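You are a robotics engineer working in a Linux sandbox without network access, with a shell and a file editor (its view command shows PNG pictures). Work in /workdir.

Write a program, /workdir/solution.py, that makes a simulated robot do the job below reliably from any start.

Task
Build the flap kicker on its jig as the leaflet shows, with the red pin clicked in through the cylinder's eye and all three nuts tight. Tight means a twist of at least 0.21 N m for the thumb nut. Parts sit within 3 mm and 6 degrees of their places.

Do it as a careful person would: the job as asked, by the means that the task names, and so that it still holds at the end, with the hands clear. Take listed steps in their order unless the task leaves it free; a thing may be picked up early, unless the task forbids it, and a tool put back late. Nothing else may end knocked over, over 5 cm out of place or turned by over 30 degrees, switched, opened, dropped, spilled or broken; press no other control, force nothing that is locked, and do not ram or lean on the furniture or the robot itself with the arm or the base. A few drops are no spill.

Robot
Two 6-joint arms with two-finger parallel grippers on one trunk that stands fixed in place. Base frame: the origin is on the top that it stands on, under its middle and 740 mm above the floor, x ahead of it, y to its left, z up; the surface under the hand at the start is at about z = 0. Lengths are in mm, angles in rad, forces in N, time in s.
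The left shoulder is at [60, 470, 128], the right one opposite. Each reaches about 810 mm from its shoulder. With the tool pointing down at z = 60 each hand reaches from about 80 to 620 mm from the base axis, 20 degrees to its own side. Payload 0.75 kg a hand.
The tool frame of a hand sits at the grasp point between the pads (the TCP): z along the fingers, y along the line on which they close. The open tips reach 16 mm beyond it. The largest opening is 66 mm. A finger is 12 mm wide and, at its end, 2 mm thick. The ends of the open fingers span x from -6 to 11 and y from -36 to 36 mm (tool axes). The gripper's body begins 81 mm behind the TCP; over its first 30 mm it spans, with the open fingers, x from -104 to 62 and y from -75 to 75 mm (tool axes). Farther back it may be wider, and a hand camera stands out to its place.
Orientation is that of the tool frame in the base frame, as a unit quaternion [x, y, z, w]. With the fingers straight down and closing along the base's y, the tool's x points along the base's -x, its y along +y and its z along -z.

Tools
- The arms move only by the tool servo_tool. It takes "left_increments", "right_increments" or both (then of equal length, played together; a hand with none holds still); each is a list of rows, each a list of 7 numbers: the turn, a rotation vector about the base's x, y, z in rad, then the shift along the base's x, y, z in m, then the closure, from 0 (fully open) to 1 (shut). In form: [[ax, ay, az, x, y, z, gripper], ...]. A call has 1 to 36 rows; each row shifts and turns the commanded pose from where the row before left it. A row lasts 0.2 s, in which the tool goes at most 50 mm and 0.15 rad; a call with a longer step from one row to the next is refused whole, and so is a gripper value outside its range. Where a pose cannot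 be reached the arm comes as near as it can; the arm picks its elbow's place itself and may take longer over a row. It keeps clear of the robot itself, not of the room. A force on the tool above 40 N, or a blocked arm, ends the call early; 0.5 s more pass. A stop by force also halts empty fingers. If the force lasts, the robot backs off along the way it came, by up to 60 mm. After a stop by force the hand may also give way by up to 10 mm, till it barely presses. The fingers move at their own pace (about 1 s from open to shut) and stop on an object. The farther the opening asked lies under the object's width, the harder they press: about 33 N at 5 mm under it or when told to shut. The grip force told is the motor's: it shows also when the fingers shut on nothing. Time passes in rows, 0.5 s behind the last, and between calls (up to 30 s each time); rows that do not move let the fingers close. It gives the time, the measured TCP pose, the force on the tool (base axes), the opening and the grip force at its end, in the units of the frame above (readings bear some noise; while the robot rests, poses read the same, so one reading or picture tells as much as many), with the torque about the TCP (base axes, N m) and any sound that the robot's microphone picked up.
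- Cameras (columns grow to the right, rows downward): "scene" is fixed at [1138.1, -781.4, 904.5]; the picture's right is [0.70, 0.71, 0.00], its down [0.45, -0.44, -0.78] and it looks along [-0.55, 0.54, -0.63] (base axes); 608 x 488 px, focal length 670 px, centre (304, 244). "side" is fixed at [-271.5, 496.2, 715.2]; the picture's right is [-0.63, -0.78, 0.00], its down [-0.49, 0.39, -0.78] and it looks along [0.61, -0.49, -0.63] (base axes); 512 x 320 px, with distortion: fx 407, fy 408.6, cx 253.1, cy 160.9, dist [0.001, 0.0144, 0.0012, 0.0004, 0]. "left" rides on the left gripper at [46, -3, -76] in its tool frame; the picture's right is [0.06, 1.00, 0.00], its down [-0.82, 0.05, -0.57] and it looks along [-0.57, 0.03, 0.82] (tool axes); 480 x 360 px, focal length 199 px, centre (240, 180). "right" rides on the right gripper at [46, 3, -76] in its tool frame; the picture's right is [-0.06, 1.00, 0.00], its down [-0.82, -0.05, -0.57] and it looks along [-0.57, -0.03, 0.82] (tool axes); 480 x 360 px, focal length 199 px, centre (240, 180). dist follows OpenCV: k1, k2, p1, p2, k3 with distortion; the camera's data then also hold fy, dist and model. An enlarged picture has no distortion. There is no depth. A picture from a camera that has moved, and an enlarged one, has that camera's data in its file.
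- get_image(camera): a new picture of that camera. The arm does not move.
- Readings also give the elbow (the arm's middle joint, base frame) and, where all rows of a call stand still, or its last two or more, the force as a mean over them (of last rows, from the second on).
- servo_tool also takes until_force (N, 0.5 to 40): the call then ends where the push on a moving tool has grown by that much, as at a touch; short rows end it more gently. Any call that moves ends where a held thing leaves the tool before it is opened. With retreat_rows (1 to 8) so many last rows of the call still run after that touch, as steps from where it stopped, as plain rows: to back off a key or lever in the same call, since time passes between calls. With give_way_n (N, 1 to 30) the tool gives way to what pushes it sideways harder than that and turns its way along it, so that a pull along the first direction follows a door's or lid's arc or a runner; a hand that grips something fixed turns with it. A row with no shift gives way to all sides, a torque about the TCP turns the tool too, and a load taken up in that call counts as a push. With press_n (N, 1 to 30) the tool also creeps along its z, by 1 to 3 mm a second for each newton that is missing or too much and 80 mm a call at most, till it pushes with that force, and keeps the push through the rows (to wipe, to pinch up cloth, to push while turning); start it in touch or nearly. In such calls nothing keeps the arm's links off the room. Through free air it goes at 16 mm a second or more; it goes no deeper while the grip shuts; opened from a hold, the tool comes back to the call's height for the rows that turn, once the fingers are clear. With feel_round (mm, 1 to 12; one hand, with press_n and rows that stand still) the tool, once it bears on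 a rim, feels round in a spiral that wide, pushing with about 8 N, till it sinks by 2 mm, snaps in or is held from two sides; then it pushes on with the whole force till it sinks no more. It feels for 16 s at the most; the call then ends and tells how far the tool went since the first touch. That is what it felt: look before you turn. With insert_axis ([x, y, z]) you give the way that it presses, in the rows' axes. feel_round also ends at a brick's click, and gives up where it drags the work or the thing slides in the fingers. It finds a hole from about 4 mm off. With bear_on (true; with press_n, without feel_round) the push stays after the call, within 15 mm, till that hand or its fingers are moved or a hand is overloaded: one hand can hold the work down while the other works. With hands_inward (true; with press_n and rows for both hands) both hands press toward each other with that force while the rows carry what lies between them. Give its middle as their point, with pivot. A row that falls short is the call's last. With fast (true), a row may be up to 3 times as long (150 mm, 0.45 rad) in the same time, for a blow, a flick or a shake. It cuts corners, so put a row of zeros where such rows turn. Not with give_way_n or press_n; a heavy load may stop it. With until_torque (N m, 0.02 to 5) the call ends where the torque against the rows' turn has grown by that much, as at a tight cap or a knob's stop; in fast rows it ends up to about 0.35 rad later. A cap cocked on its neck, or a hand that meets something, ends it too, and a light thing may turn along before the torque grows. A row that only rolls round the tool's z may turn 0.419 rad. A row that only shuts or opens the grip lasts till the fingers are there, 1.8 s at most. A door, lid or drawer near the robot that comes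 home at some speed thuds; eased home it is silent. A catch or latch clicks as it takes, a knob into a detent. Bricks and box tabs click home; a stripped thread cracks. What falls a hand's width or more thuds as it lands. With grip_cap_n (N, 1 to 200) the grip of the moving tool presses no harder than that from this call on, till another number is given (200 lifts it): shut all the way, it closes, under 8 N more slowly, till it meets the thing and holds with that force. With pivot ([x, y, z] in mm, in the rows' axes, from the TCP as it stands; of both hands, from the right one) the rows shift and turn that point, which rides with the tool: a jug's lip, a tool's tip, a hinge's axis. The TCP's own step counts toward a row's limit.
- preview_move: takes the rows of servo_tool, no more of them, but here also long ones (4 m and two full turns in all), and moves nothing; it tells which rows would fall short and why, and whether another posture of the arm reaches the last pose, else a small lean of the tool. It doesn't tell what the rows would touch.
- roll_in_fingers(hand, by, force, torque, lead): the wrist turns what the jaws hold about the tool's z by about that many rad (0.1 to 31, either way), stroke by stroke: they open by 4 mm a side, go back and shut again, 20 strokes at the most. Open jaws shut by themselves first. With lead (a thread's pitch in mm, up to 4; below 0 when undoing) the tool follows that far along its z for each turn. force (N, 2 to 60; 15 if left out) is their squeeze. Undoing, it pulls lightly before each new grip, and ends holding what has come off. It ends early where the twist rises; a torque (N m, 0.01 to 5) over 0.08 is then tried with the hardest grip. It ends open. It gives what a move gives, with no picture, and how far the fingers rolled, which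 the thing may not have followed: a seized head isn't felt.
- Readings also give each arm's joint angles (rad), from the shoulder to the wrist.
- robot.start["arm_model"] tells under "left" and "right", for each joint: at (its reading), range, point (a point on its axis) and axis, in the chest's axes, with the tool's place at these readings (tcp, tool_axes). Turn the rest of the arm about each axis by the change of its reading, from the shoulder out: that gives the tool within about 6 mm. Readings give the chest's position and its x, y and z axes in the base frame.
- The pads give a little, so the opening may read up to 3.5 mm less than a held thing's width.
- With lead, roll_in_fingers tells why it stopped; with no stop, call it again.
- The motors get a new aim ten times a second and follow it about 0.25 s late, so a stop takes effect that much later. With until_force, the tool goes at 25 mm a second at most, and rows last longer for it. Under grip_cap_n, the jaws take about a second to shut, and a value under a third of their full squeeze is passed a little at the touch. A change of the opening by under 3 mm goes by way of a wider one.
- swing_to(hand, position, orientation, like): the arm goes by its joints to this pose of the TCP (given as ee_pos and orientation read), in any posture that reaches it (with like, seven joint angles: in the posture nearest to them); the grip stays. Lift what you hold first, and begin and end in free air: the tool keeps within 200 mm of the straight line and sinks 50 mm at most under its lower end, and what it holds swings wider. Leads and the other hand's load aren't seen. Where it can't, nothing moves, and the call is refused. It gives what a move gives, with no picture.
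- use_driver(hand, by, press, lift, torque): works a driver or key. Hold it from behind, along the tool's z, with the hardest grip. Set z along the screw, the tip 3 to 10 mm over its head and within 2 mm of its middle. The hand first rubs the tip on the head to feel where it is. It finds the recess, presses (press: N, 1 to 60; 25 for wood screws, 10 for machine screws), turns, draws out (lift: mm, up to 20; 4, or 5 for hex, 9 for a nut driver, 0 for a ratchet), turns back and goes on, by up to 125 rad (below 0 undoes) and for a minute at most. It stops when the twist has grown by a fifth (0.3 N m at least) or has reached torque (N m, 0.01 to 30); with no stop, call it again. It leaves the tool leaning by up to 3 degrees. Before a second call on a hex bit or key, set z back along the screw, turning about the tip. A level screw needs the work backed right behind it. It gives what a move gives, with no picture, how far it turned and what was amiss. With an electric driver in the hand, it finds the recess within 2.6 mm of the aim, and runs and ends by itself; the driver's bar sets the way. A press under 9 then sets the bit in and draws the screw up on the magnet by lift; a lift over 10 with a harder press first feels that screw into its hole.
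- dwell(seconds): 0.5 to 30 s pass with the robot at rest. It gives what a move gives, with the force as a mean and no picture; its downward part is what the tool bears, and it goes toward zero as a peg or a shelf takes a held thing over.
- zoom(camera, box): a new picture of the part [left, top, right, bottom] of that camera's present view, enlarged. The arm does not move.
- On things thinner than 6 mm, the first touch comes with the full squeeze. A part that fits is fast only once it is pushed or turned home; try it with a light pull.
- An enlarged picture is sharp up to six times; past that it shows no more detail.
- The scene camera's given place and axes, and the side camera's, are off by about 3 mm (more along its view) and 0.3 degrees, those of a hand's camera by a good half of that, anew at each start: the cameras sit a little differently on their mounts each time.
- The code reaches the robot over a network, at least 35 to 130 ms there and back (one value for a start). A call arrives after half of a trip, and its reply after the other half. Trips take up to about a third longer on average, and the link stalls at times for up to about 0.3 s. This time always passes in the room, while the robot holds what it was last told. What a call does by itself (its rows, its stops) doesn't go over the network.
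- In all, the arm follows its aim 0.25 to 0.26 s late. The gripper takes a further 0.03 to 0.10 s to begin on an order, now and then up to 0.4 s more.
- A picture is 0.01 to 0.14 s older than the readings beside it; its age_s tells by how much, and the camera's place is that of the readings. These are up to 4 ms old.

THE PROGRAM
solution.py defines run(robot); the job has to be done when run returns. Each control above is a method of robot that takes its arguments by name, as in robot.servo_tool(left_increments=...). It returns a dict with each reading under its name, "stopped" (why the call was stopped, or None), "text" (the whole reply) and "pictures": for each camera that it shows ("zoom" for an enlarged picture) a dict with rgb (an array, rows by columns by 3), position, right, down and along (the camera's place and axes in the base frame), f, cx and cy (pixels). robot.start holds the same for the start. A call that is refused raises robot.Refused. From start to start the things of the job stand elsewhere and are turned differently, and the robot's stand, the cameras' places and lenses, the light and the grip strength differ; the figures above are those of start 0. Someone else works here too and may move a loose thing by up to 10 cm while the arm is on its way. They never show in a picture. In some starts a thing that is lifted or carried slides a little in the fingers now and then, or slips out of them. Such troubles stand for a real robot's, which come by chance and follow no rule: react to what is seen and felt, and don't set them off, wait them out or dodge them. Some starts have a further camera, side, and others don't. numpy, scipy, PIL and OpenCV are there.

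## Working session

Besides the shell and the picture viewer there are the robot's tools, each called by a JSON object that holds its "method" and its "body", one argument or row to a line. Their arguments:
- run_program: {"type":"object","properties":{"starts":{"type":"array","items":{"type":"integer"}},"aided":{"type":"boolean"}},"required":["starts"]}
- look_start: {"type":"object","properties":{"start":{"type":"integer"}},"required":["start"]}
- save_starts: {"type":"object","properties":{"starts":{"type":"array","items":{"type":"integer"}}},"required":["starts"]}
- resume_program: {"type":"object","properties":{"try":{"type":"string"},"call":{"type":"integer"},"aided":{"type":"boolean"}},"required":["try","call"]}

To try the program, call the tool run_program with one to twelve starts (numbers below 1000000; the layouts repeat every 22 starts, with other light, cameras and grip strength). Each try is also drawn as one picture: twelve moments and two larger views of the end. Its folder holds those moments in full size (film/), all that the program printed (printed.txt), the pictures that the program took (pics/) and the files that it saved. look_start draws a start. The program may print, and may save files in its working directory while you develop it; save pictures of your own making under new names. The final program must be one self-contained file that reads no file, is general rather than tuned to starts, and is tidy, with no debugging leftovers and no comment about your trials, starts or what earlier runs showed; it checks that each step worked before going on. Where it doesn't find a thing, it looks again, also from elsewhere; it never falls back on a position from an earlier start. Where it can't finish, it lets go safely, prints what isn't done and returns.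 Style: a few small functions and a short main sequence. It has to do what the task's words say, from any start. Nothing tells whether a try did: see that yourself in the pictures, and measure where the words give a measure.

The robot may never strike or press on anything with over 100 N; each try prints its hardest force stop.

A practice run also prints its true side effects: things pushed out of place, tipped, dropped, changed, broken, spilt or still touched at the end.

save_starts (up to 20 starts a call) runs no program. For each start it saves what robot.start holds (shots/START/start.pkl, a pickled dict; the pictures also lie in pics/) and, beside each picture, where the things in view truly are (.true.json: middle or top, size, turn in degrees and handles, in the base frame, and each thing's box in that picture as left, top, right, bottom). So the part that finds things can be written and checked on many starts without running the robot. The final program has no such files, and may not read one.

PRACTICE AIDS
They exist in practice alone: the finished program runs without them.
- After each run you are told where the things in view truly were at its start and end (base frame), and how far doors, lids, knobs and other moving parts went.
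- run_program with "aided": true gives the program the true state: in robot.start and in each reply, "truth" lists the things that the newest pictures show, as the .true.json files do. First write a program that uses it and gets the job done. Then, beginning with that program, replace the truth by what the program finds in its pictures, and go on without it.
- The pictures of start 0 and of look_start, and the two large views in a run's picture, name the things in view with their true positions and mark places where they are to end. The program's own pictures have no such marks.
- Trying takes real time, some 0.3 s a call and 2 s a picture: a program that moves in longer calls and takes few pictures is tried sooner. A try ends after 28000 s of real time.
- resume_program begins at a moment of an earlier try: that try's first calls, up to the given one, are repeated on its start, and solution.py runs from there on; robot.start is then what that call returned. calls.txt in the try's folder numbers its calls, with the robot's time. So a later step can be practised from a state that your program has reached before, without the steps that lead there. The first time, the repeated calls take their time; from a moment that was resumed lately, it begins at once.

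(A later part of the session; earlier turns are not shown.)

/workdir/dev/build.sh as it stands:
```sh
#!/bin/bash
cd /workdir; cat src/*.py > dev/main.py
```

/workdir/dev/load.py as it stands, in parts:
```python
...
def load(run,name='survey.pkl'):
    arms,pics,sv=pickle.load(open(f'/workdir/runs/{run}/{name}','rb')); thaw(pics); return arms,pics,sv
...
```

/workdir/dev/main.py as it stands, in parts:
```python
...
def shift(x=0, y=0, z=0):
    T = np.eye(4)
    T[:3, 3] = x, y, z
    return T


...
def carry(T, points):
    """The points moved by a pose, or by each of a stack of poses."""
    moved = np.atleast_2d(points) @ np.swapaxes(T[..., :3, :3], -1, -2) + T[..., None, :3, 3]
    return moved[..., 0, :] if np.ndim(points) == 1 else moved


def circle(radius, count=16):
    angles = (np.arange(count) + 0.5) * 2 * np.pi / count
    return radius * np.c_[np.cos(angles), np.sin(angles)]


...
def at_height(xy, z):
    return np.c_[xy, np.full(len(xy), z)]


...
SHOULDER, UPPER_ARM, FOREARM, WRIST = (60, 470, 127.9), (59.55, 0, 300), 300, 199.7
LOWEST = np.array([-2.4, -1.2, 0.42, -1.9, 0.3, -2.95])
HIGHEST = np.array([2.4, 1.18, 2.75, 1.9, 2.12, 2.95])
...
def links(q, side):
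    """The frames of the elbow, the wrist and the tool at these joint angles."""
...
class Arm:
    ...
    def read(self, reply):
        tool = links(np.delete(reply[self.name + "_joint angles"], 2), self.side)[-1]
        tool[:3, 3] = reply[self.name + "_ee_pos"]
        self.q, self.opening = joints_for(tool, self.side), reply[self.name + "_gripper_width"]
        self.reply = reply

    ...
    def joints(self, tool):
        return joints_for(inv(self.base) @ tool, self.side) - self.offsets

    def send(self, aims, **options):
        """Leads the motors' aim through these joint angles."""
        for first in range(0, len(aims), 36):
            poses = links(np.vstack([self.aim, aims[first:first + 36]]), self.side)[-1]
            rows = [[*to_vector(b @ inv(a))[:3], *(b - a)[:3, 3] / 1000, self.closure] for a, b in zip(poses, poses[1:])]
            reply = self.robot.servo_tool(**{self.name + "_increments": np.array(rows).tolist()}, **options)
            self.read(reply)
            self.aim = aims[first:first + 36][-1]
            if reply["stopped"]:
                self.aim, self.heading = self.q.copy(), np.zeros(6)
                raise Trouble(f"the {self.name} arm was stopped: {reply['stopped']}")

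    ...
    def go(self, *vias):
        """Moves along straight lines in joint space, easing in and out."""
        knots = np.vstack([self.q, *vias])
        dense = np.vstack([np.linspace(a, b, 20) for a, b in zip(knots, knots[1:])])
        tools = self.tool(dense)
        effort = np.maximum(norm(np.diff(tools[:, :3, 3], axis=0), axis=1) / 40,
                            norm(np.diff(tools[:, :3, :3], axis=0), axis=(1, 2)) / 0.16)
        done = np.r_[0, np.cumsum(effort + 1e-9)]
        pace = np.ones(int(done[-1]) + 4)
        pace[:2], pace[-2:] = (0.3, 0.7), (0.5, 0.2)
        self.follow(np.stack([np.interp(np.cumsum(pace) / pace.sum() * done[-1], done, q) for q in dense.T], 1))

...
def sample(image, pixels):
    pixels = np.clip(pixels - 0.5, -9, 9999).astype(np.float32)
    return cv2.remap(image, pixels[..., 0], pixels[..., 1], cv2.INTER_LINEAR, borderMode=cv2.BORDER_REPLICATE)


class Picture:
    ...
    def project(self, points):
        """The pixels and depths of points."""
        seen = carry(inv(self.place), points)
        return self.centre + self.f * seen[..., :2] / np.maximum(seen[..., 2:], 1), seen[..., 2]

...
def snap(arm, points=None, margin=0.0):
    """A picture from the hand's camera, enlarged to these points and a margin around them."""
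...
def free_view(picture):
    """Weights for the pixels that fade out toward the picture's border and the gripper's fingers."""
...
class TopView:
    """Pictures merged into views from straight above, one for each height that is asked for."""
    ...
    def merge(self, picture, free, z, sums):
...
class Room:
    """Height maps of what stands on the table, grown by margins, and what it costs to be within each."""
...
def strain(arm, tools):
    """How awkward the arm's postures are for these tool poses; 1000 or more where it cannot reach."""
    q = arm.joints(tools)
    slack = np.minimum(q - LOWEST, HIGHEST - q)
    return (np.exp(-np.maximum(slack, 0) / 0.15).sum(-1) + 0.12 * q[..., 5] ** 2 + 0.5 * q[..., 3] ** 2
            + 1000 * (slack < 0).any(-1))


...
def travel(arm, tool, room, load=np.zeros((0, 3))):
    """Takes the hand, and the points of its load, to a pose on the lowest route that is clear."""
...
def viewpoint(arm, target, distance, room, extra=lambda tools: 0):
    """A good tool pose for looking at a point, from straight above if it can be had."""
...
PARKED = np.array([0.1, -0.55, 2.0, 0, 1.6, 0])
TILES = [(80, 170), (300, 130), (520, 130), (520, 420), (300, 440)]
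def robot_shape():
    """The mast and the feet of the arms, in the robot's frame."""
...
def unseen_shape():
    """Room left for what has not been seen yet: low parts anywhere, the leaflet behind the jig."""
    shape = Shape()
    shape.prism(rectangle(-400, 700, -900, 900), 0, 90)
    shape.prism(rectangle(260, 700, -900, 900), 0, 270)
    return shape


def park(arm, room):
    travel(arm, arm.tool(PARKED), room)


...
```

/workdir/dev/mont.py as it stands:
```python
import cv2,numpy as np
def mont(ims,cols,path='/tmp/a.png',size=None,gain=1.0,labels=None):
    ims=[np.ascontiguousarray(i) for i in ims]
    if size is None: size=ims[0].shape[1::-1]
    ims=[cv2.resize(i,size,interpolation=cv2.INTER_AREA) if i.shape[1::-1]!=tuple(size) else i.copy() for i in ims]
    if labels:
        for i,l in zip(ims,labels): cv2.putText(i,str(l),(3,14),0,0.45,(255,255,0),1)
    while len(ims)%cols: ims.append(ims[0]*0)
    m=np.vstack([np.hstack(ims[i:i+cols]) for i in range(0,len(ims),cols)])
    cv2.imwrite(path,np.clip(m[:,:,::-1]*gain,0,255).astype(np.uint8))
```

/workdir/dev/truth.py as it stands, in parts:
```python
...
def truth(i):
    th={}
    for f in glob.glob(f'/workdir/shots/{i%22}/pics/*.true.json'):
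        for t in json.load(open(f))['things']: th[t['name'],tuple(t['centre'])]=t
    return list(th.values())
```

```bash
cd /workdir; cat src/50*.py src/60*.py src/70*.py; cat dev/harness.py dev/load.py dev/truth.py
```

```text
# ---------------------------------------------------------------- keeping clear

def skin(solid, pitch):
    """Points on the surface of a solid that is given as two rings of corners, one above the other."""
    low, high = np.split(np.array(solid, float), 2)
    rings = np.linspace(low, high, int(norm(high - low, axis=1).max() / pitch) + 2)
    return np.vstack([np.linspace(a, b, int(norm(b - a) / pitch) + 2)[1:]
                      for ring in rings for a, b in zip(ring, np.roll(ring, -1, 0))])


def box_skin(x0, x1, y, z0, z1, pitch=16):
    corners = rectangle(x0, x1, -y, y)
    return skin(np.r_[at_height(corners, z0), at_height(corners, z1)], pitch)


HAND_BODY = np.vstack([box_skin(-28, 28, 82, -105, -68), box_skin(28, 68, 28, -100, -66),
                       box_skin(-118, -28, 33, -140, -88), box_skin(-42, 42, 52, -230, -120, 40)])
ELBOW_TO_WRIST = box_skin(-40, 40, 40, 0, FOREARM, 70)


def hand_points(opening):
    points = [HAND_BODY]
    for side in (1, -1):
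        lower, upper = finger_corners(opening, side)
        points += [skin(lower, 6), skin(upper[:8], 12)]
    return np.vstack(points)


class Room:
    """Height maps of what stands on the table, grown by margins, and what it costs to be within each."""
    MARGINS, COSTS, CELL, HALF = (1, 4, 8, 14, 24), (1000, 4, 1.5, 0.6, 0.2), 2, 1000

    def __init__(self, placed):
        count = 2 * self.HALF // self.CELL
        height = np.full((count, count), -99, np.float32)
        for shape, T in placed:
            for solid, planes in zip(shape.solids, shape.planes):
                corners, planes = carry(T, solid), planes @ inv(T)
                (i0, j0), (i1, j1) = self.cells(corners.min(0)), self.cells(corners.max(0)) + 1
                xy = np.moveaxis(np.mgrid[i0:i1, j0:j1], 0, -1) * self.CELL - self.HALF
                up = planes[:, Z] + 1e-7
                z = -(xy @ planes[:, :2].T + planes[:, 3]) / up
                top, bottom = z[..., up > 0].min(-1), z[..., up < 0].max(-1)
                height[i0:i1, j0:j1] = np.maximum(height[i0:i1, j0:j1], np.where(top > bottom, top, -99))
        self.maps = np.array([cv2.dilate(height, cv2.getStructuringElement(cv2.MORPH_ELLIPSE, (m | 1, m | 1))) + m
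                              for m in self.MARGINS]).reshape(len(self.MARGINS), -1)

    def cells(self, points):
        return ((np.clip(points[..., :2], -self.HALF, self.HALF - 4) + self.HALF) / self.CELL + 0.5).astype(int)

    def crowding(self, points):
        """What it costs to have these points where they are; there is one cost for each set of points."""
        cells, z = self.cells(points) @ (2 * self.HALF // self.CELL, 1), points[..., Z]
        near = (z < self.maps[:, cells]).any(-1)
        return np.tensordot(self.COSTS, near, 1) + 1000 * (z < 1).any(-1)


def strain(arm, tools):
    """How awkward the arm's postures are for these tool poses; 1000 or more where it cannot reach."""
    q = arm.joints(tools)
    slack = np.minimum(q - LOWEST, HIGHEST - q)
    return (np.exp(-np.maximum(slack, 0) / 0.15).sum(-1) + 0.12 * q[..., 5] ** 2 + 0.5 * q[..., 3] ** 2
            + 1000 * (slack < 0).any(-1))


def rate(arm, tools, room, points):
    """The cost of each tool pose: its posture, and how close these points of the hand come to anything."""
    cost = strain(arm, tools)
    for part in np.array_split(np.flatnonzero(cost < 1000), len(tools) // 300 + 1):
        elbows = arm.base @ links(arm.joints(tools[part]), arm.side)[0]
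        cost[part] += room.crowding(carry(tools[part], points)) + room.crowding(carry(elbows, ELBOW_TO_WRIST))
    return cost


def travel(arm, tool, room, load=np.zeros((0, 3))):
    """Takes the hand, and the points of its load, to a pose on the lowest route that is clear."""
    goal, points = arm.joints(tool), np.vstack([hand_points(arm.opening), load])
    routes = []
    for top in max(arm.tool()[Z, 3], tool[Z, 3]) + np.array([-999, 0, 40, 90, 150, 240]):
        knots = [arm.q, *(arm.joints(shift(z=max(0, top - T[Z, 3])) @ T) for T in (arm.tool(), tool)), goal]
        knots[1:3] = np.clip(knots[1:3], LOWEST - 0.03, HIGHEST)
        path = np.vstack([np.linspace(a, b, int(abs(b - a).max() / 0.03) + 1) for a, b in zip(knots, knots[1:])])
        elbows, _, tools = (arm.base @ T for T in links(path + arm.offsets, arm.side))
        cost = room.crowding(carry(tools, points)) + room.crowding(carry(elbows, ELBOW_TO_WRIST))
        routes.append((cost.sum() + 0.02 * len(path), len(routes), knots[1:]))
    arm.go(*min(routes)[2])


def attitudes(headings, pitches, rolls=(0,)):
    """Tool attitudes: the fingers point down, tipped ahead by pitch and sideways by roll (degrees)."""
    h, p, r = np.transpose(list(itertools.product(headings, pitches, rolls))) * DEGREE
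    return turn(Z, h) @ turn(Y, -p) @ turn(X, r) @ DOWN


SIGHT_LINE = np.array([-0.15, 0, 0.99])  # in the tool's frame: the middle of the camera's free view


def viewpoint(arm, target, distance, room, extra=lambda tools: 0):
    """A good tool pose for looking at a point, from straight above if it can be had."""
    tools = attitudes(range(0, 360, 15), range(-30, 50, 10), range(-40, 41, 10))
    sight = tools[:, :3, :3] @ SIGHT_LINE
    tools[:, :3, 3] = target - distance * sight - tools[:, :3, :3] @ arm.mount[:3, 3]
    cost = strain(arm, tools) + 12 * (1 + sight[:, Z]) + extra(tools)
    few = np.argsort(cost)[:200]
    cost = cost[few] + 3 * (rate(arm, tools[few], room, hand_points(arm.opening)) - strain(arm, tools[few]))
    if cost.min() >= 1000:
        raise Trouble(f"the {arm.name} hand cannot look at {np.round(target)}")
    return tools[few[cost.argmin()]]


# ---------------------------------------------------------------- calibration

JIG = jig_shape()
JIG_MIDDLE = np.array([55, 0, 30])
TILT, SLIDE = 0.003, 1.0  # how far a calibrated camera may be off


def find_mount(arm):
    """Finds where the camera sits on the hand from where it sees the open fingers."""
    picture = Picture(arm, arm.robot.start["pictures"][arm.name])
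    fingers = gripper_shape(arm.opening)
    fingers.planes = []
    T, found, _ = fit(fingers, arm.tool(), picture, [TILT] * 3 + [3] * 3, (6, 4, 2, 1, 0.5, 0.5), about=picture.place)
    if found > 0.6:
        arm.mount = inv(T) @ picture.place
    arm.first_mount = arm.mount


def sight_jig(picture, span, turns):
    """Where the jig shows that the camera really stood, and how sure that is; None if it is not seen."""
    view = TopView([picture], (-span - 30, -span - 175), (span + 180, span + 175), 2 + span // 150)
    score, T = view.search(JIG, shift(), turns, allowed=norm(view.xy, axis=-1) < span)[0]
    T, found, information = fit(JIG, T, picture, [0.05] * 3 + [15] * 3, (5, 4, 3, 2, 1.5, 1, 0.7, 0.7),
                                [(picture.gripper, picture.tool)], picture.place)
    if found < 0.45:
        return None
    doubt = inv(information + 1e-6 * np.eye(6)) + np.diag(np.square([0.0017] * 3 + [0.4] * 3))
    return picture.q, inv(T) @ picture.place, np.linalg.cholesky(inv(doubt)).T


def adjust(arm, sightings):
    """Fits the arm's base, its joints' offsets and its camera's mount to sightings of the jig."""
    spread = np.array([0.002, 0.002, 1, 500, 500, 1] + [1e-4, 0.007, 0.007, 0.05, 0.05, 0.05] + [TILT] * 3 + [0.7] * 3)

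    def misses(x):
        arm.base, arm.offsets, arm.mount = to_pose(x[:6]), x[6:12], arm.first_mount @ to_pose(x[12:])
        return np.concatenate([x / spread] + [weight @ to_vector(inv(arm.tool(q) @ arm.mount) @ place)
                                              for q, place, weight in sightings])

    guess = np.r_[to_vector(arm.base), arm.offsets, to_vector(inv(arm.first_mount) @ arm.mount)]
    result = least_squares(misses, guess, x_scale=np.minimum(spread, [0.02] * 3 + [9] * 3 + [1] * 12), loss="soft_l1", f_scale=2, max_nfev=25)
    return norm(misses(result.x)[18:].reshape(-1, 6), axis=1)


def calibrate(arm, room):
    """Looks at the jig from several postures to learn where it stands and how the arm errs."""
    for aside in (0, 150, -150):
        travel(arm, viewpoint(arm, JIG_MIDDLE + (0, aside, 0), 450, room), room)
        first = sight_jig(snap(arm, JIG_MIDDLE + [(0, aside, 0)], 300), 250, range(-40, 41, 4))
        if first:
            break
    else:
        raise Trouble("the jig is not to be seen")
    adjust(arm, [first])
    pictures = []
    for _ in range(9):
        def sameness(tools):
            seen = np.array([first[0]] + [picture.q for picture in pictures])
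            return -5 * norm((arm.joints(tools)[:, None] - seen) * (3, 1.5, 1, 1, 0.5, 0.2), axis=-1).min(1)

        travel(arm, viewpoint(arm, JIG_MIDDLE, 330, room, sameness), room)
        pictures.append(snap(arm, JIG.corners(), 10))
        sightings = [s for s in (sight_jig(picture, 40, range(-6, 7, 2)) for picture in pictures) if s]
        misses = adjust(arm, sightings or [first])
        if np.sum(misses < 5) >= 4:
            return
    raise Trouble(f"the {arm.name} arm's views of the jig do not agree")


# ---------------------------------------------------------------- the table

PARKED = np.array([0.1, -0.55, 2.0, 0, 1.6, 0])
TILES = [(80, 170), (300, 130), (520, 130), (520, 420), (300, 440)]


def robot_shape():
    """The mast and the feet of the arms, in the robot's frame."""
    shape = Shape()
    shape.prism(circle(52), 0, 80)
    shape.prism(circle(28), 0, 900)
    for side in (1, -1):
        foot = shift(SHOULDER[X], side * SHOULDER[Y])
        shape.prism(circle(108), 0, 25, foot)
        shape.prism(circle(70), 0, 150, foot)
        shape.prism(rectangle(-210, -60, -55, 55), 0, 70, foot)
    return shape


def unseen_shape():
    """Room left for what has not been seen yet: low parts anywhere, the leaflet behind the jig."""
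    shape = Shape()
    shape.prism(rectangle(-400, 700, -900, 900), 0, 90)
    shape.prism(rectangle(260, 700, -900, 900), 0, 270)
    return shape


def park(arm, room):
    travel(arm, arm.tool(PARKED), room)


def survey(arm, room, offset=(0, 0)):
    """Pictures of the arm's half of the table."""
    pictures = []
    for x, y in np.add(TILES, offset):
        middle = carry(arm.base, (x, y * arm.side, 0))
        askew = lambda tools: 4 * abs(tools[:, Y, X])
        travel(arm, viewpoint(arm, middle, 450, room, askew), room)
        pictures.append(snap(arm, middle + at_height(rectangle(-140, 140, -185, 185), 0)))
    return pictures


import sys,time,pickle,copy,traceback
sys.path.insert(0,'/workdir/dev')
import numpy as np
np.set_printoptions(precision=2,suppress=True,linewidth=200)
class Rec:
    """logs every call (without pixels)"""
    def __init__(s,robot): s._r=robot; s.start=robot.start; s.Refused=robot.Refused; s.log=[]; s.n=0
    def __getstate__(s): return {'start':s.start}
    def __getattr__(s,name):
        if name.startswith('_'): raise AttributeError(name)
        f=getattr(s._r,name)
        def call(**kw):
            t=time.time(); r=f(**kw); s.n+=1
            s.log.append((name,kw,{k:v for k,v in r.items() if k!='pictures'},time.time()-t)); return r
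        return call
    def save(s):
        pickle.dump(s.log,open('calls.pkl','wb'))
        for n in {l[0] for l in s.log}: print('calls',n,sum(l[0]==n for l in s.log),round(sum(l[3] for l in s.log if l[0]==n)),'s')
import sys; sys.path.insert(0,'/workdir/dev')
from harness import *
import main
from main import *
from mont import mont
from truth import truth
def thaw(pics):
    for p in pics:
        if p.tone is None: p.rgb=p.rgb.astype(np.float32); p.tone=16*np.sqrt(p.rgb)
def load(run,name='survey.pkl'):
    arms,pics,sv=pickle.load(open(f'/workdir/runs/{run}/{name}','rb')); thaw(pics); return arms,pics,sv
def draw(p,items,k=1,blockers=None):
    im=cv2.resize(np.clip(p.rgb,0,255).astype(np.uint8),None,fx=k,fy=k,interpolation=cv2.INTER_CUBIC)
    for n,(shape,T) in enumerate(items):
        e=shape.seen_from(carry(inv(T),p.place[:3,3])); P=carry(T,e[:,:3]); P=P[p.shows(P,[(p.gripper,p.tool)] if blockers is None else blockers)]
        for u in p.project(P)[0]: cv2.circle(im,(int((u[0]*k-.5)*16),int((u[1]*k-.5)*16)),10,[(255,0,0),(0,255,0),(255,255,0),(255,0,255)][n%4],-1,cv2.LINE_AA,4)
    return im
def mosaic(v,z):
    sums=np.zeros(v.xy.shape[:2]+(6,),np.float32)
    for p,f in v.pictures: v.merge(p,f,z,sums)
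    m=sums/(sums[...,5:]+1e-4)
    return np.clip(m[::-1,::-1,2:5]*140,0,255).astype(np.uint8),np.clip(np.hypot(m[::-1,::-1,0],m[::-1,::-1,1])*255,0,255).astype(np.uint8)
import json,glob,numpy as np
def truth(i):
    th={}
    for f in glob.glob(f'/workdir/shots/{i%22}/pics/*.true.json'):
        for t in json.load(open(f))['things']: th[t['name'],tuple(t['centre'])]=t
    return list(th.values())
```

View /workdir/start0/pics/000_scene.png

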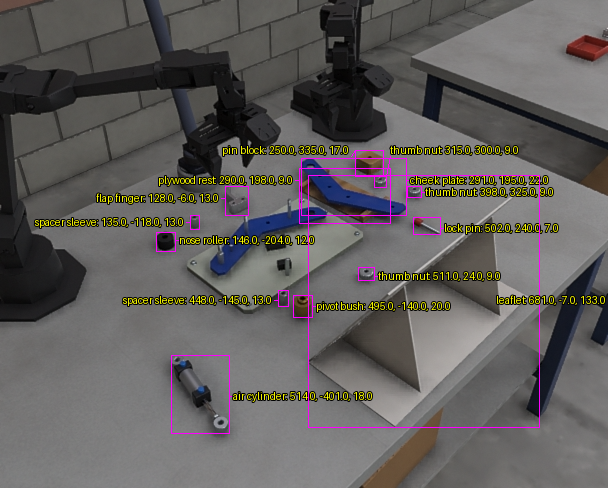

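```bash
cd /workdir; cat runs/011_start0/printed.txt; ls runs/011_start0 runs/011_start0/film; cat runs/011_start0/calls.txt | head -50; python3 -c "
import sys; sys.path.insert(0,'dev')
from truth import truth
for t in truth(0): print(t)
"
```

```text
right [0.17] [  -0.     -0.01    1.49 -262.21   39.1     0.21] [ 0.   -0.27 -0.2   1.75 -2.45 -0.01] [-0.    0.    0.    0.02  0.02 -0.1 ]
right [0.45] [  -0.02    0.      2.05 -267.62   48.32    0.4 ] [ 0.   -0.28 -0.31  2.62 -0.13 -0.2 ] [-0.03 -0.01 -0.02  0.1   0.   -0.16]
right [1.57 1.16] [  -0.03    0.08   -1.   -256.87   51.09    0.49] [ 0.   -0.14 -0.38  2.51 -1.98 -2.27] [ 0.08  0.07  0.04  0.05 -0.09 -0.25]
right [1.48 1.29 0.93] [  -0.05    0.07   -1.06 -256.62   50.89    0.36] [ 0.   -0.13 -0.47  2.53 -1.97 -2.37] [ 0.09  0.07  0.04 -0.01  0.07 -0.15]
right [1.07 1.55 1.27 1.15] [  -0.02    0.14   -0.84 -257.18   49.78    0.76] [ 0.   -0.03 -0.5   2.43 -1.93 -2.15] [ 0.11  0.04  0.04 -0.29  0.47 -0.28]
left [0.14] [   0.      0.      1.65 -251.49   34.45   -0.12] [ 0.    0.15  0.11 -2.91  1.34 -0.84] [-0.01 -0.    0.    0.02 -0.03  0.05]
left [0.19] [  -0.01   -0.      0.78 -254.5    45.81   -0.14] [ 0.    0.11  0.09 -3.67 -0.1  -0.02] [ 0.02 -0.01 -0.01  0.04  0.    0.06]
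left [1.32 1.13] [  -0.      0.09   -1.86 -261.88   48.1    -0.2 ] [ 0.    0.23  0.12 -4.2   1.71  2.25] [-0.14  0.08  0.06 -0.31 -0.24  0.08]
left [2.1  2.98 1.25] [   0.01    0.06   -0.95 -260.21   46.55   -0.83] [ 0.    0.25 -0.21 -3.84  1.39  1.3 ] [-0.08 -0.05 -0.02 -0.43 -0.04  0.59]
left [1.83 3.61 1.02 1.67] [  -0.02    0.07   -0.86 -259.93   46.36   -0.92] [ 0.    0.24 -0.2  -3.82  1.36  1.19] [-0.03 -0.03 -0.   -0.47  0.1   0.46]
calls servo_tool 29 117 s
calls zoom 20 24 s
real 153.632821559906 cpu 13.788459357
runs/011_start0:
calls.pkl
calls.txt
film
film.png
pics
printed.txt
solution.py
survey.pkl

runs/011_start0/film:
00_0s.png
01_18s.png
02_23s.png
03_41s.png
04_47s.png
05_65s.png
06_73s.png
07_90s.png
08_98s.png
09_120s.png
10_131s.png
11_143s.png
1 5.5 s servo_tool
2 9.1 s servo_tool
3 9.2 s zoom
4 18.0 s servo_tool
5 23.2 s servo_tool
6 23.2 s zoom
7 29.0 s servo_tool
8 29.1 s zoom
9 32.8 s servo_tool
10 32.9 s zoom
11 41.4 s servo_tool
12 42.8 s servo_tool
13 42.8 s zoom
14 47.3 s servo_tool
15 47.4 s zoom
16 49.8 s servo_tool
17 49.9 s zoom
18 57.2 s servo_tool
19 57.3 s zoom
20 64.5 s servo_tool
21 64.5 s zoom
22 66.8 s servo_tool
23 66.9 s zoom
24 69.0 s servo_tool
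25 72.7 s servo_tool
26 72.7 s zoom
27 81.2 s servo_tool
28 84.6 s servo_tool
29 84.7 s zoom
30 89.6 s servo_tool
31 89.7 s zoom
32 98.2 s servo_tool
33 99.6 s servo_tool
34 99.7 s zoom
35 108.2 s servo_tool
36 111.0 s servo_tool
37 111.0 s zoom
38 120.0 s servo_tool
39 121.1 s servo_tool
40 121.2 s zoom
41 123.9 s servo_tool
42 124.0 s zoom
43 130.9 s servo_tool
44 131.0 s zoom
45 138.3 s servo_tool
46 138.4 s zoom
47 141.1 s servo_tool
48 141.2 s zoom
49 143.0 s servo_tool
{'name': 'spacer sleeve', 'centre': [448.0, -145.0, 13.0], 'size': [19.0, 18.0, 26.0], 'yaw': 173.0, 'tilt': 0, 'foot_top_z': [0.0, 26.0], 'box': [25, 137, 52, 154]}
{'name': 'spacer sleeve', 'centre': [135.0, -118.0, 13.0], 'size': [19.0, 18.0, 26.0], 'yaw': -51.0, 'tilt': 0, 'foot_top_z': [0.0, 26.0]}
{'name': 'pivot bush', 'centre': [495.0, -140.0, 20.0], 'size': [34.0, 34.0, 40.0], 'yaw': 172.0, 'tilt': 0, 'foot_top_z': [0.0, 40.0]}
{'name': 'flap finger', 'centre': [128.0, -6.0, 13.0], 'size': [44.0, 75.0, 25.0], 'yaw': -96.0, 'tilt': 0, 'foot_top_z': [0.0, 25.0]}
{'name': 'nose roller', 'centre': [146.0, -204.0, 12.0], 'size': [36.0, 34.0, 25.0], 'yaw': 41.0, 'tilt': 0, 'foot_top_z': [0.0, 25.0]}
{'name': 'air cylinder', 'centre': [514.0, -401.0, 18.0], 'size': [179.0, 28.0, 35.0], 'yaw': 169.0, 'tilt': 0, 'foot_top_z': [0.0, 35.0]}
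{'name': 'cheek plate', 'centre': [291.0, 195.0, 22.0], 'size': [300.0, 110.0, 8.0], 'yaw': 4.0, 'tilt': 0, 'foot_top_z': [18.0, 26.0], 'box': [229, 0, 292, 152]}
{'name': 'lock pin', 'centre': [502.0, 240.0, 7.0], 'size': [18.0, 18.0, 62.0], 'yaw': -80.0, 'tilt': 83, 'foot_top_z': [-7.0, 21.0], 'box': [271, 161, 281, 188]}
{'name': 'thumb nut', 'centre': [511.0, 24.0, 9.0], 'size': [29.0, 29.0, 17.0], 'yaw': 174.0, 'tilt': 0, 'foot_top_z': [0.0, 17.0], 'box': [156, 172, 169, 188]}
{'name': 'thumb nut', 'centre': [398.0, 325.0, 9.0], 'size': [29.0, 29.0, 17.0], 'yaw': -69.0, 'tilt': 0, 'foot_top_z': [0.0, 17.0], 'box': [328, 117, 348, 137]}
{'name': 'thumb nut', 'centre': [315.0, 300.0, 9.0], 'size': [29.0, 29.0, 17.0], 'yaw': -60.0, 'tilt': 0, 'foot_top_z': [0.0, 17.0], 'box': [331, 56, 356, 81]}
{'name': 'plywood rest', 'centre': [290.0, 198.0, 9.0], 'size': [100.0, 192.0, 18.0], 'yaw': -86.0, 'tilt': 0, 'foot_top_z': [0.0, 18.0], 'box': [234, 0, 318, 119]}
{'name': 'pin block', 'centre': [250.0, 335.0, 17.0], 'size': [50.0, 50.0, 34.0], 'yaw': -90.0, 'tilt': 0, 'foot_top_z': [0.0, 34.0], 'box': [358, 0, 429, 38]}
{'name': 'leaflet', 'centre': [681.0, -7.0, 133.0], 'size': [420.0, 193.0, 265.0], 'yaw': -89.0, 'tilt': 0, 'foot_top_z': [0.0, 265.0], 'box': [10, 204, 261, 360]}
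```

```bash
cd /workdir; python3 -c "
import sys; sys.path.insert(0,'dev')
from truth import truth
import pickle
j=pickle.load(open('dev/jigs.pkl','rb')); print(type(j))
for i in range(20):
    s=f'{i}: '
    for t in sorted(truth(i),key=lambda t:t['name']):
        s+=f\"{t['name'].split()[-1][:4]}({t['centre'][0]:.0f},{t['centre'][1]:.0f}\"+(f\",y{t['yaw']:.0f}\" if t['name'] in('flap finger','air cylinder','cheek plate','lock pin','leaflet','plywood rest') else '')+(f\",t{t['tilt']}\" if t['tilt'] and t['name']!='lock pin' else '')+') '
    print(s)
"; ls dev/*.png pics | head -50
```

```text
<class 'dict'>
0: cyli(514,-401,y169) plat(291,195,y4) fing(128,-6,y-96) leaf(681,-7,y-89) pin(502,240,y-80) roll(146,-204) bloc(250,335) bush(495,-140) rest(290,198,y-86) slee(448,-145) slee(135,-118) nut(511,24) nut(398,325) nut(315,300) 
1: cyli(379,-374,y67) plat(307,147,y-13) fing(416,-137,y-3) leaf(604,-31,y-88) pin(419,314,y158) roll(162,-242) bloc(200,285) bush(102,-145) rest(307,150,y-103) slee(237,-518) slee(277,-392) nut(527,226) nut(123,-14) nut(9,292) 
2: cyli(367,-416,y-111) plat(276,221,y2) fing(194,-257,y-8) leaf(629,7,y-87) pin(310,414,y3) roll(210,-104) bloc(250,335) bush(450,-157) rest(276,224,y-88) slee(382,-291) slee(196,-478) nut(85,70) nut(497,384) nut(524,295) 
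3: cyli(373,-212,y-90) plat(386,273,y0) fing(142,105,y-104) leaf(651,-22,y-83) pin(319,444,y152) roll(181,-288) bloc(250,435) bush(181,-73) rest(386,276,y-90) slee(146,21) slee(58,-276) nut(107,189) nut(206,178) nut(483,142) 
4: cyli(445,-216,y-91) plat(341,225,y-5) fing(264,-270,y-93) leaf(608,-151,y-84) pin(543,267,y15) roll(176,-213) bloc(250,335) bush(140,-4) rest(341,228,y-95) slee(430,-441) slee(396,-258) nut(431,457) nut(447,38) nut(148,204) 
5: cyli(427,-253,y48) plat(316,131,y4) fing(454,-426,y147) leaf(623,-173,y-91) pin(55,122,y126) roll(91,-213) bloc(200,285) bush(272,-320) rest(315,134,y-86) slee(163,-28) slee(223,-444) nut(341,278) nut(460,-94) nut(145,362) 
6: cyli(479,-373,y-156) plat(230,268,y22) fing(126,24,y23) leaf(643,57,y-95) pin(347,563,y-170) roll(210,-331) bloc(250,435) bush(210,37) rest(229,270,y-68) slee(155,-48) slee(214,-152) nut(474,358) nut(609,374) nut(428,415) 
7: cyli(452,-458,y-97) plat(279,199,y-6) fing(474,-246,y-10) leaf(621,59,y-87) pin(132,335,y37) roll(291,-240) bloc(250,335) bush(57,-263) rest(279,202,y-96) slee(366,-357) slee(197,-120) nut(211,63) nut(522,339) nut(330,358) 
8: cyli(190,-119,y111) plat(239,171,y18) fing(458,-337,y-102) leaf(670,-95,y-88) pin(496,90,y-146) roll(71,-320) bloc(250,335) bush(272,-431) rest(238,173,y-72) slee(448,-152) slee(372,-276) nut(466,271) nut(149,343) nut(619,254) 
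9: cyli(284,-334,y-4) plat(364,189,y5) fing(467,-156,y9) leaf(668,-73,y-87) pin(458,364,y96) roll(127,-297) bloc(250,335) bush(135,-92) rest(363,192,y-85) slee(502,-48) slee(206,-203) nut(379,375) nut(324,359) nut(71,205) 
10: cyli(377,-328,y95) plat(234,269,y3) fing(165,-197,y-33) leaf(671,77,y-89) pin(359,510,y166) roll(452,-32) bloc(250,435) bush(483,-205) rest(234,272,y-87) slee(101,18) slee(237,-212) nut(184,42) nut(523,10) nut(512,125) 
11: cyli(190,-87,y96) plat(335,312,y0) fing(456,-15,y3) leaf(652,72,y-90) pin(87,199,y-2) roll(127,-118) bloc(250,435) bush(374,-283) rest(335,315,y-90) slee(323,-182) slee(301,-238) nut(214,87) nut(429,410) nut(487,172) 
12: cyli(402,-329,y4) plat(272,305,y13) fing(474,118,y-171) leaf(662,161,y-96) pin(150,151,y-18) roll(344,-400) bloc(250,435) bush(392,-171) rest(271,308,y-77) slee(458,-175) slee(153,-80) nut(271,507) nut(410,538) nut(485,403) 
13: cyli(468,-194,y106) plat(283,206,y-5) fing(480,-30,y61) leaf(649,-81,y-93) pin(197,83,y-17) roll(92,-84) bloc(250,335) bush(165,-274) rest(283,209,y-95) slee(304,-267) slee(355,-234) nut(621,219) nut(457,329) nut(463,55) 
14: cyli(247,-467,y-107) plat(352,189,y1) fing(473,-15,y6) leaf(637,65,y-88) pin(159,314,y-79) roll(50,-119) bloc(250,335) bush(490,-356) rest(352,192,y-89) slee(115,-248) slee(416,-367) nut(383,315) nut(104,213) nut(368,366) 
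15: cyli(385,-397,y-97) plat(395,191,y2) fing(470,-346,y64) leaf(671,-38,y-88) pin(80,142,y-101) roll(75,-212) bloc(250,335) bush(260,-335) rest(395,194,y-88) slee(207,-160) slee(190,-394) nut(351,328) nut(479,72) nut(121,32) 
16: cyli(434,-304,y-121) plat(298,130,y-10) fing(429,-157,y-123) leaf(623,-46,y-87) pin(364,260,y-162) roll(251,-438) bloc(200,285) bush(314,-402) rest(299,133,y-100) slee(302,-287) slee(141,-116) nut(194,359) nut(469,297) nut(128,251) 
17: cyli(436,-377,y-156) plat(341,186,y3) fing(162,-252,y4) leaf(687,-62,y-90) pin(330,317,y177) roll(530,-266) bloc(250,335) bush(306,-364) rest(341,189,y-87) slee(210,-31) slee(251,-465) nut(597,198) nut(139,25) nut(510,319) 
18: cyli(361,-422,y-80) plat(302,106,y2) fing(259,-491,y-37) leaf(629,-202,y-88) pin(429,310,y-160) roll(455,-391) bloc(250,235) bush(193,-304) rest(302,109,y-88) slee(127,-133) slee(481,-482) nut(366,323) nut(545,268) nut(364,202) 
19: cyli(210,-269,y88) plat(308,332,y-1) fing(456,-118,y0) leaf(656,15,y-88) pin(126,102,y138) roll(493,-223) bloc(250,435) bush(358,-187) rest(308,335,y-91) slee(451,-295) slee(262,-328) nut(83,182) nut(480,58) nut(428,236) 
dev/leaflet_mosaic.png

pics:
```

View /workdir/dev/leaflet_mosaic.png

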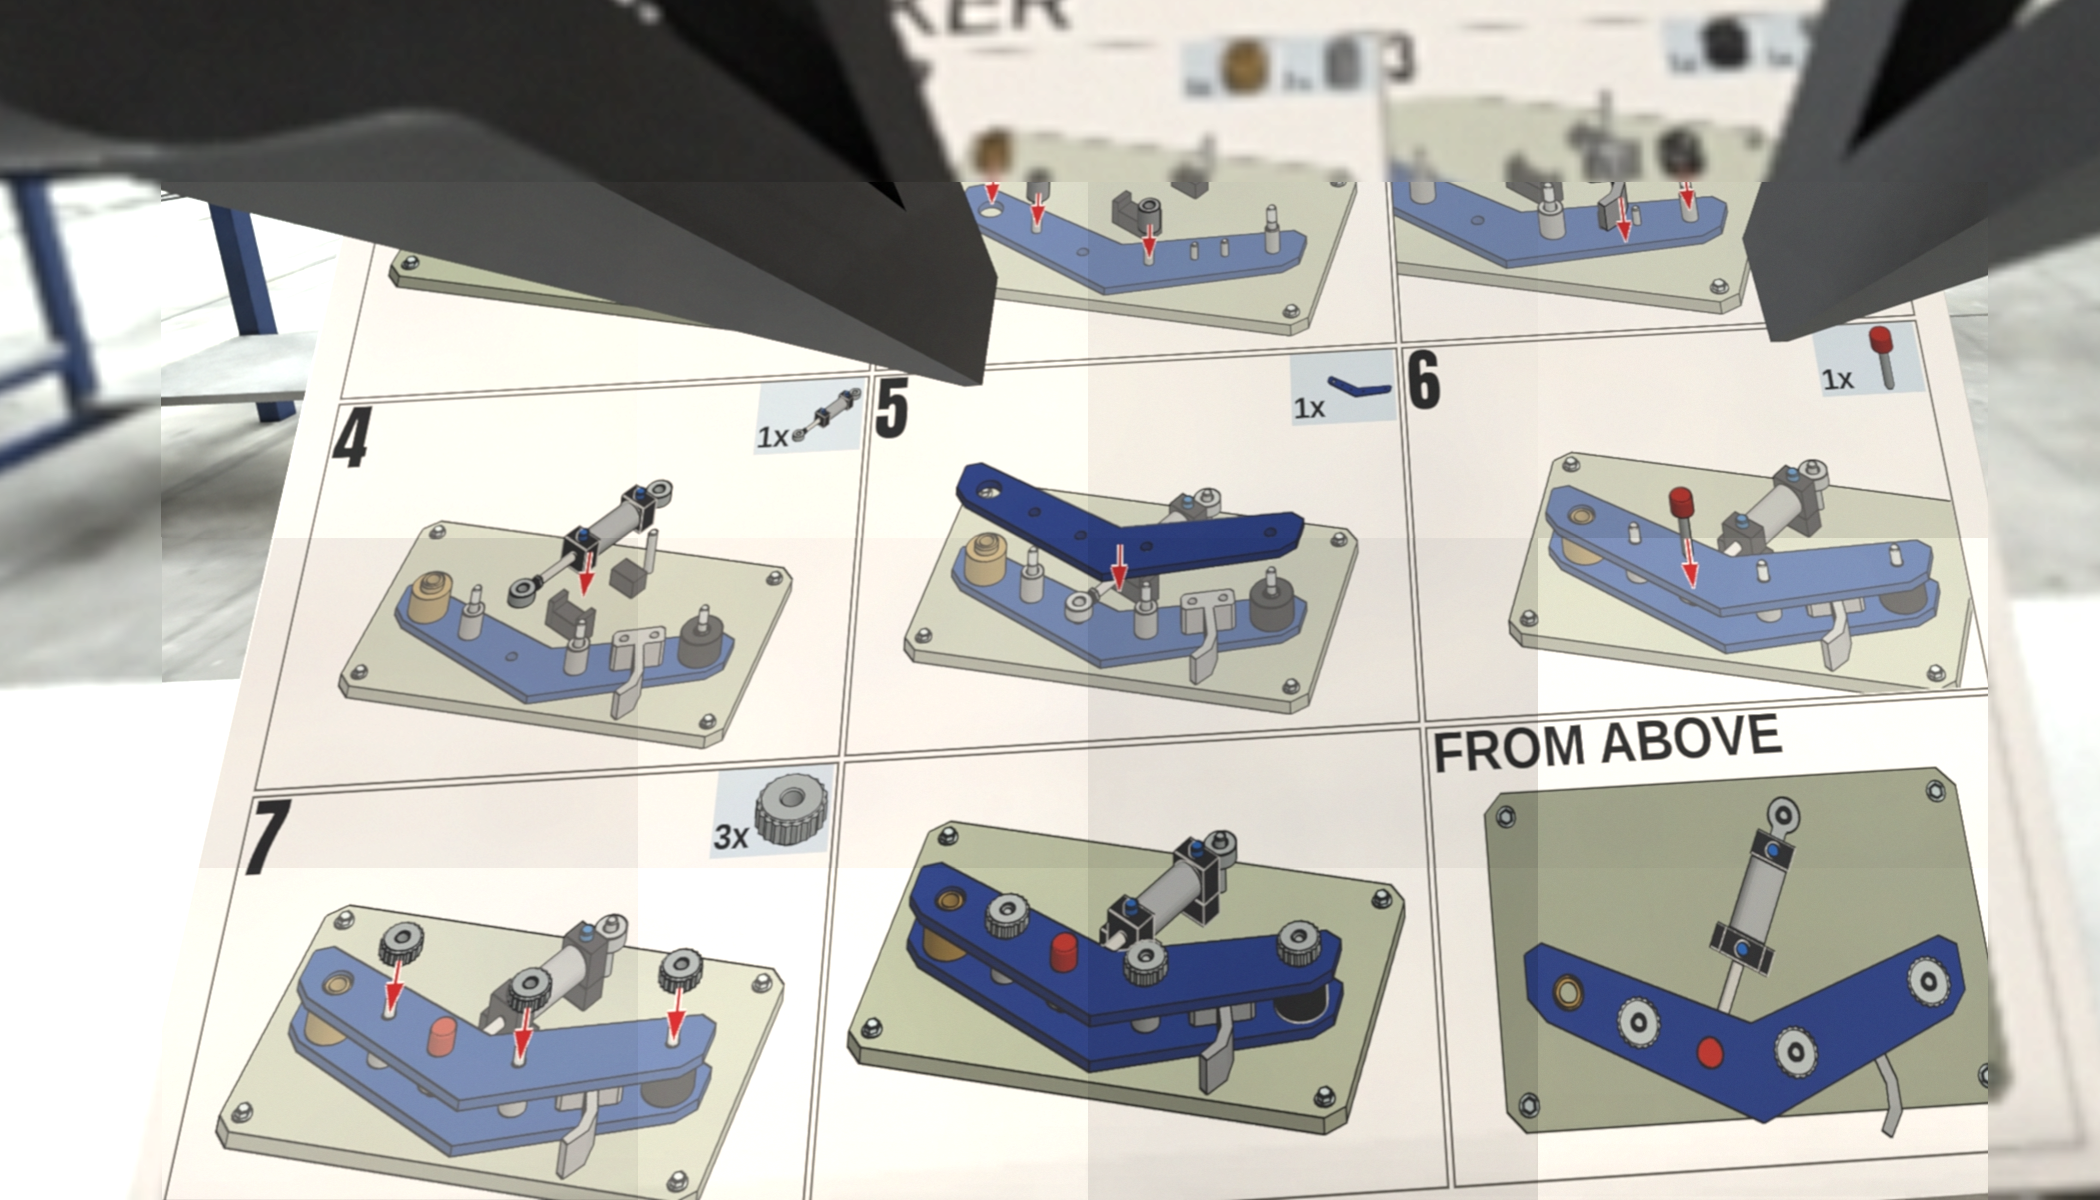

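```bash
cd /workdir; python3 - <<'E'
import re
s=open('src/30_arm.py').read()
s=s.replace("LOWEST = np.array([-2.4, -1.2, 0.42, -1.9, 0.3, -2.95])","LOWEST = np.array([-2.4, -1.2, 0.55, -1.9, 0.3, -2.95])")
s=s.replace("axis=1) / 40,","axis=1) / 34,").replace("axis=(1, 2)) / 0.16)","axis=(1, 2)) / 0.15)")
s=s.replace('''    def send(self, aims, **options):''','''    def reset(self, q):
        """In free air: sets the motors' aim outright, so that it is known again."""
        tool = links(q, self.side)[-1]
        self.read(self.robot.swing_to(hand=self.name, position=tool[:3, 3].tolist(), like=np.insert(q, 2, 0).tolist(),
                                      orientation=Rotation.from_matrix(tool[:3, :3]).as_quat().tolist()))
        self.aim, self.heading = q, np.zeros(6)

    def send(self, aims, **options):''')
open('src/30_arm.py','w').write(s)
s=open('src/50_plan.py').read()
s=s.replace("np.clip(knots[1:3], LOWEST - 0.03, HIGHEST)","np.clip(knots[1:3], LOWEST, HIGHEST)")
s=s.replace("SIGHT_LINE = np.array([-0.15, 0, 0.99])","SIGHT_LINE = np.array([-0.2, 0, 0.98])")
s=s.replace("cost = strain(arm, tools) + 12 * (1 + sight[:, Z]) + extra(tools)","cost = strain(arm, tools) + 12 * (1 + sight[:, Z]) + 0.7 * abs(arm.joints(tools) - arm.q).max(1) + extra(tools)")
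open('src/50_plan.py','w').write(s)
s=open('src/70_world.py').read()
s=s.replace("TILES = [(80, 170), (300, 130), (520, 130), (520, 420), (300, 440)]\n","")
i=s.index("def park(")
s=s[:i]+'''def park(arm, room):
    travel(arm, arm.tool(PARKED), room)
    arm.reset(PARKED)


def table_spots(pitch):
    """Spots on the part of the table that is in use, in the robot's frame."""
    xy = np.mgrid[-30:670:pitch, -610:611:pitch].reshape(2, -1).T
    to_foot = norm(np.c_[xy[:, X], abs(xy[:, Y])] - SHOULDER[:2], axis=1)
    return at_height(xy[(to_foot > 130) & (to_foot < 700) & (norm(xy, axis=1) > 60)], 0)


def survey(arm, spots, room, distance=450):
    """Pictures that show all these spots, each time turning to where most are still unseen."""
    pictures = []

    def shoot(middle):
        near = spots[norm(spots - middle, axis=1) < 200]
        pictures.append(snap(arm, near, 25))
        return spots[~clear_view(pictures[-1], spots)]

    while len(spots) > 3 and len(pictures) < 12:
        together = norm(spots[:, None] - spots, axis=-1) < 170
        lonely = together.sum(1).argmin()
        middle = spots[together[(together.sum(1) * together[lonely]).argmax()]].mean(0)
        travel(arm, viewpoint(arm, middle, distance, room), room)
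        spots = shoot(middle)
    return pictures


def clear_view(picture, spots):
    pixels = picture.project(spots[None])[0]
    return sample(np.pad(free_view(picture)[1:-1, 1:-1], 1), pixels)[0] > 0.4
'''
open('src/70_world.py','w').write(s)
E
dev/build.sh
cat > dev/t_survey.py <<'E'
exec(open('/workdir/dev/load.py').read())
arms,pics,sv=load('011_start0')
room=Room([(unseen_shape(),shift()),(robot_shape(),arms[0].base)])
import main
class FakeRobot:
    def __init__(s,start): s.start=start
    def zoom(s,camera,box):
        l=s.start['pictures'][camera]; k=480/(box[2]-box[0])
        return {'pictures':{'zoom':dict(rgb=np.zeros((360,480,3),np.uint8),f=l['f']*k,cx=(l['cx']-box[0])*k,cy=(l['cy']-box[1])*k)}}
def tr(arm,tool,room):
    q=arm.joints(tool); print(' move',abs(q-arm.q).max().round(2),q,tool[:3,3],tool[:3,2]); arm.q=q
main.travel=tr
for a in arms:
    a.robot=FakeRobot(a.robot.start); a.q=PARKED.copy()
    sp=table_spots(25); sp=carry(a.base,sp[sp[:,1]*a.side>0]); print(len(sp))
    t=time.time(); P=survey(a,sp,room); print(len(P),time.time()-t,[round(p.f) for p in P])
E
OMP_NUM_THREADS=1 python3 dev/t_survey.py
```

```text
604
 move 1.73 [-0.35 -0.61  1.65 -0.24  2.12 -1.73] [ -87.26 -501.54  366.45] [-0.04 -0.17 -0.98]
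 move 1.64 [ 1.29 -0.55  1.64 -0.04  1.92 -1.56] [-147.71 -235.48  360.07] [ 0.04  0.17 -0.98]
 move 0.38 [ 1.66 -0.75  1.73  0.04  2.04 -1.94] [-226.48 -303.01  360.4 ] [-0.09  0.15 -0.98]
 move 0.67 [ 1.12 -0.08  1.3  -0.34  1.7  -1.84] [  14.45 -121.28  351.77] [ 0.37  0.08 -0.93]
 move 0.42 [ 0.8  -0.41  1.61 -0.44  1.87 -1.42] [  12.32 -309.01  351.86] [ 0.32 -0.2  -0.93]
 move 0.31 [ 1.11 -0.43  1.56 -0.23  1.87 -1.57] [ -64.19 -229.3   361.39] [ 0.23  0.06 -0.97]
 move 0.71 [ 0.73  0.28  0.91 -0.24  1.54 -1.96] [ 203.76 -119.7   336.39] [ 0.45  0.14 -0.88]
 move 0.62 [ 0.11  0.06  1.14 -0.35  1.74 -1.81] [ 201.89 -442.6   351.46] [ 0.25 -0.28 -0.93]
8 0.49109363555908203 [433, 426, 1192, 384, 367, 1192, 681, 581]
581
 move 0.87 [-0.26 -0.86  1.75 -0.08  2.1  -0.87] [-132.01  556.25  361.05] [ 0.09  0.15 -0.98]
 move 1.56 [-1.82 -0.65  1.64 -0.13  2.07 -1.93] [-253.88  630.6   368.83] [-0.17  0.   -0.98]
 move 2.84 [ 1.02 -0.44  1.55  0.34  1.99  0.89] [-134.99  322.65  362.93] [-0.21 -0.12 -0.97]
 move 0.84 [ 1.86 -0.61  1.62  0.27  2.09  1.7 ] [-265.73  396.61  368.92] [-0.17  0.04 -0.98]
 move 0.95 [0.91 0.07 1.03 0.13 1.85 1.19] [ 26.58 202.53 360.21] [ 0.04 -0.17 -0.98]
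 move 0.63 [ 0.28 -0.26  1.4   0.11  1.81  1.33] [ 80.6  424.56 360.02] [ 0.15 -0.09 -0.98]
 move 0.23 [ 0.42 -0.41  1.5   0.26  2.04  1.56] [-27.35 400.53 368.61] [-0.09 -0.15 -0.98]
 move 0.55 [0.97 0.01 1.17 0.43 1.76 1.63] [-45.48 167.05 354.25] [-0.2  -0.32 -0.93]
 move 1.19 [-0.22  0.1   1.06  0.25  1.61  2.21] [238.   566.57 353.54] [ 0.36 -0.12 -0.93]
 move 0.5 [0.29 0.25 0.93 0.38 1.55 1.71] [250.41 314.1  337.69] [ 0.25 -0.4  -0.88]
10 1.0138750076293945 [467, 1192, 378, 1192, 391, 397, 1192, 1192, 441, 496]
```

```bash
cd /workdir; python3 - <<'E'
s=open('src/50_plan.py').read()
s=s.replace("SIGHT_LINE = np.array([-0.2, 0, 0.98])","SIGHT_LINE = np.array([-0.22, 0, 0.975])")
open('src/50_plan.py','w').write(s)
s=open('src/70_world.py').read()
i=s.index("def table_spots(")
s=s[:i]+'''def survey(arm, room, offset=(0, 0)):
    """Pictures of the arm's half of the table."""
    pictures = []
    for x, y in np.add(TILES, offset):
        middle = carry(arm.base, (x, y * arm.side, 0))
        askew = lambda tools: 4 * abs(tools[:, Y, X])
        travel(arm, viewpoint(arm, middle, 450, room, askew), room)
        pictures.append(snap(arm, middle + at_height(circle(165), 0)))
    return pictures


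'''
s=s.replace("PARKED = np.array([0.1, -0.55, 2.0, 0, 1.6, 0])\n","PARKED = np.array([0.1, -0.55, 2.0, 0, 1.6, 0])\nTILES = [(90, 180), (310, 130), (530, 130), (530, 430), (300, 440)]\n")
open('src/70_world.py','w').write(s)
E
dev/build.sh
cat > dev/t_survey.py <<'E'
exec(open('/workdir/dev/load.py').read())
arms,pics,sv=load('011_start0')
room=Room([(unseen_shape(),shift()),(robot_shape(),arms[0].base)])
import main
class FakeRobot:
    def __init__(s,start): s.start=start
    def zoom(s,camera,box):
        l=s.start['pictures'][camera]; k=480/(box[2]-box[0]); print(box)
        return {'pictures':{'zoom':dict(rgb=np.full((360,480,3),128,np.uint8),f=l['f']*k,cx=(l['cx']-box[0])*k,cy=(l['cy']-box[1])*k)}}
def tr(arm,tool,room):
    q=arm.joints(tool); print(' move',abs(q-arm.q).max().round(2),q,tool[:3,3],tool[:3,2]); arm.q=q
main.travel=tr
P=[]
for a in arms:
    a.robot=FakeRobot(a.robot.start); a.q=PARKED.copy()
    t=time.time(); P+=survey(a,room); print(len(P),time.time()-t,[round(p.f) for p in P])
v=TopView(P,(-350,-600),(500,700),3)
sums=np.zeros(v.xy.shape[:2]+(6,),np.float32)
for p,f in v.pictures: v.merge(p,f,20,sums)
cv2.imwrite('/tmp/cov.png',cv2.resize(np.clip(sums[::-1,::-1,5]*200,0,255).astype(np.uint8),None,fx=2,fy=2))
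E
OMP_NUM_THREADS=1 python3 dev/t_survey.py
```

```text
 move 1.31 [ 1.19 -0.42  1.56  0.2   1.93  1.31] [-157.55 -198.29  359.78] [-0.17  0.17 -0.97]
[122, 0, 354, 174]
 move 0.38 [ 0.87 -0.08  1.24  0.07  1.88  0.93] [   0.6  -151.52  355.89] [ 0.    0.17 -0.98]
[126, 0, 350, 168]
 move 0.37 [0.63 0.25 0.88 0.   1.81 0.65] [ 159.54 -154.75  341.2 ] [ 0.17  0.17 -0.97]
[131, 0, 347, 162]
 move 0.53 [ 0.1  -0.04  1.24 -0.06  1.82  0.12] [ 154.07 -391.91  347.39] [ 0.17  0.   -0.98]
[135, 0, 351, 162]
 move 0.4 [ 0.13 -0.45  1.55 -0.04  2.08  0.16] [ -13.94 -398.54  362.2 ] [ 0.  0. -1.]
[131, 0, 355, 168]
5 0.17237401008605957 [411, 426, 441, 441, 426]
 move 1.31 [ 1.21 -0.42  1.54  0.3   1.88  1.31] [-158.59  290.69  362.32] [-0.17 -0.17 -0.97]
[128, 0, 356, 171]
 move 0.39 [ 0.89 -0.08  1.23  0.18  1.83  0.93] [ -2.61 237.37 358.03] [ 0.   -0.17 -0.98]
[130, 0, 354, 168]
 move 0.36 [0.65 0.24 0.87 0.1  1.76 0.64] [155.79 234.04 342.81] [ 0.17 -0.17 -0.97]
[133, 0, 349, 162]
 move 0.53 [ 0.13 -0.06  1.23  0.04  1.77  0.11] [159.29 470.6  348.56] [ 0.17  0.   -0.98]
[131, 0, 343, 159]
 move 0.4 [ 0.15 -0.46  1.54  0.07  2.04  0.15] [ -7.92 484.08 363.88] [ 0.  0. -1.]
[127, 0, 347, 165]
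10 0.17367315292358398 [411, 426, 441, 441, 426, 418, 426, 441, 450, 433]
```

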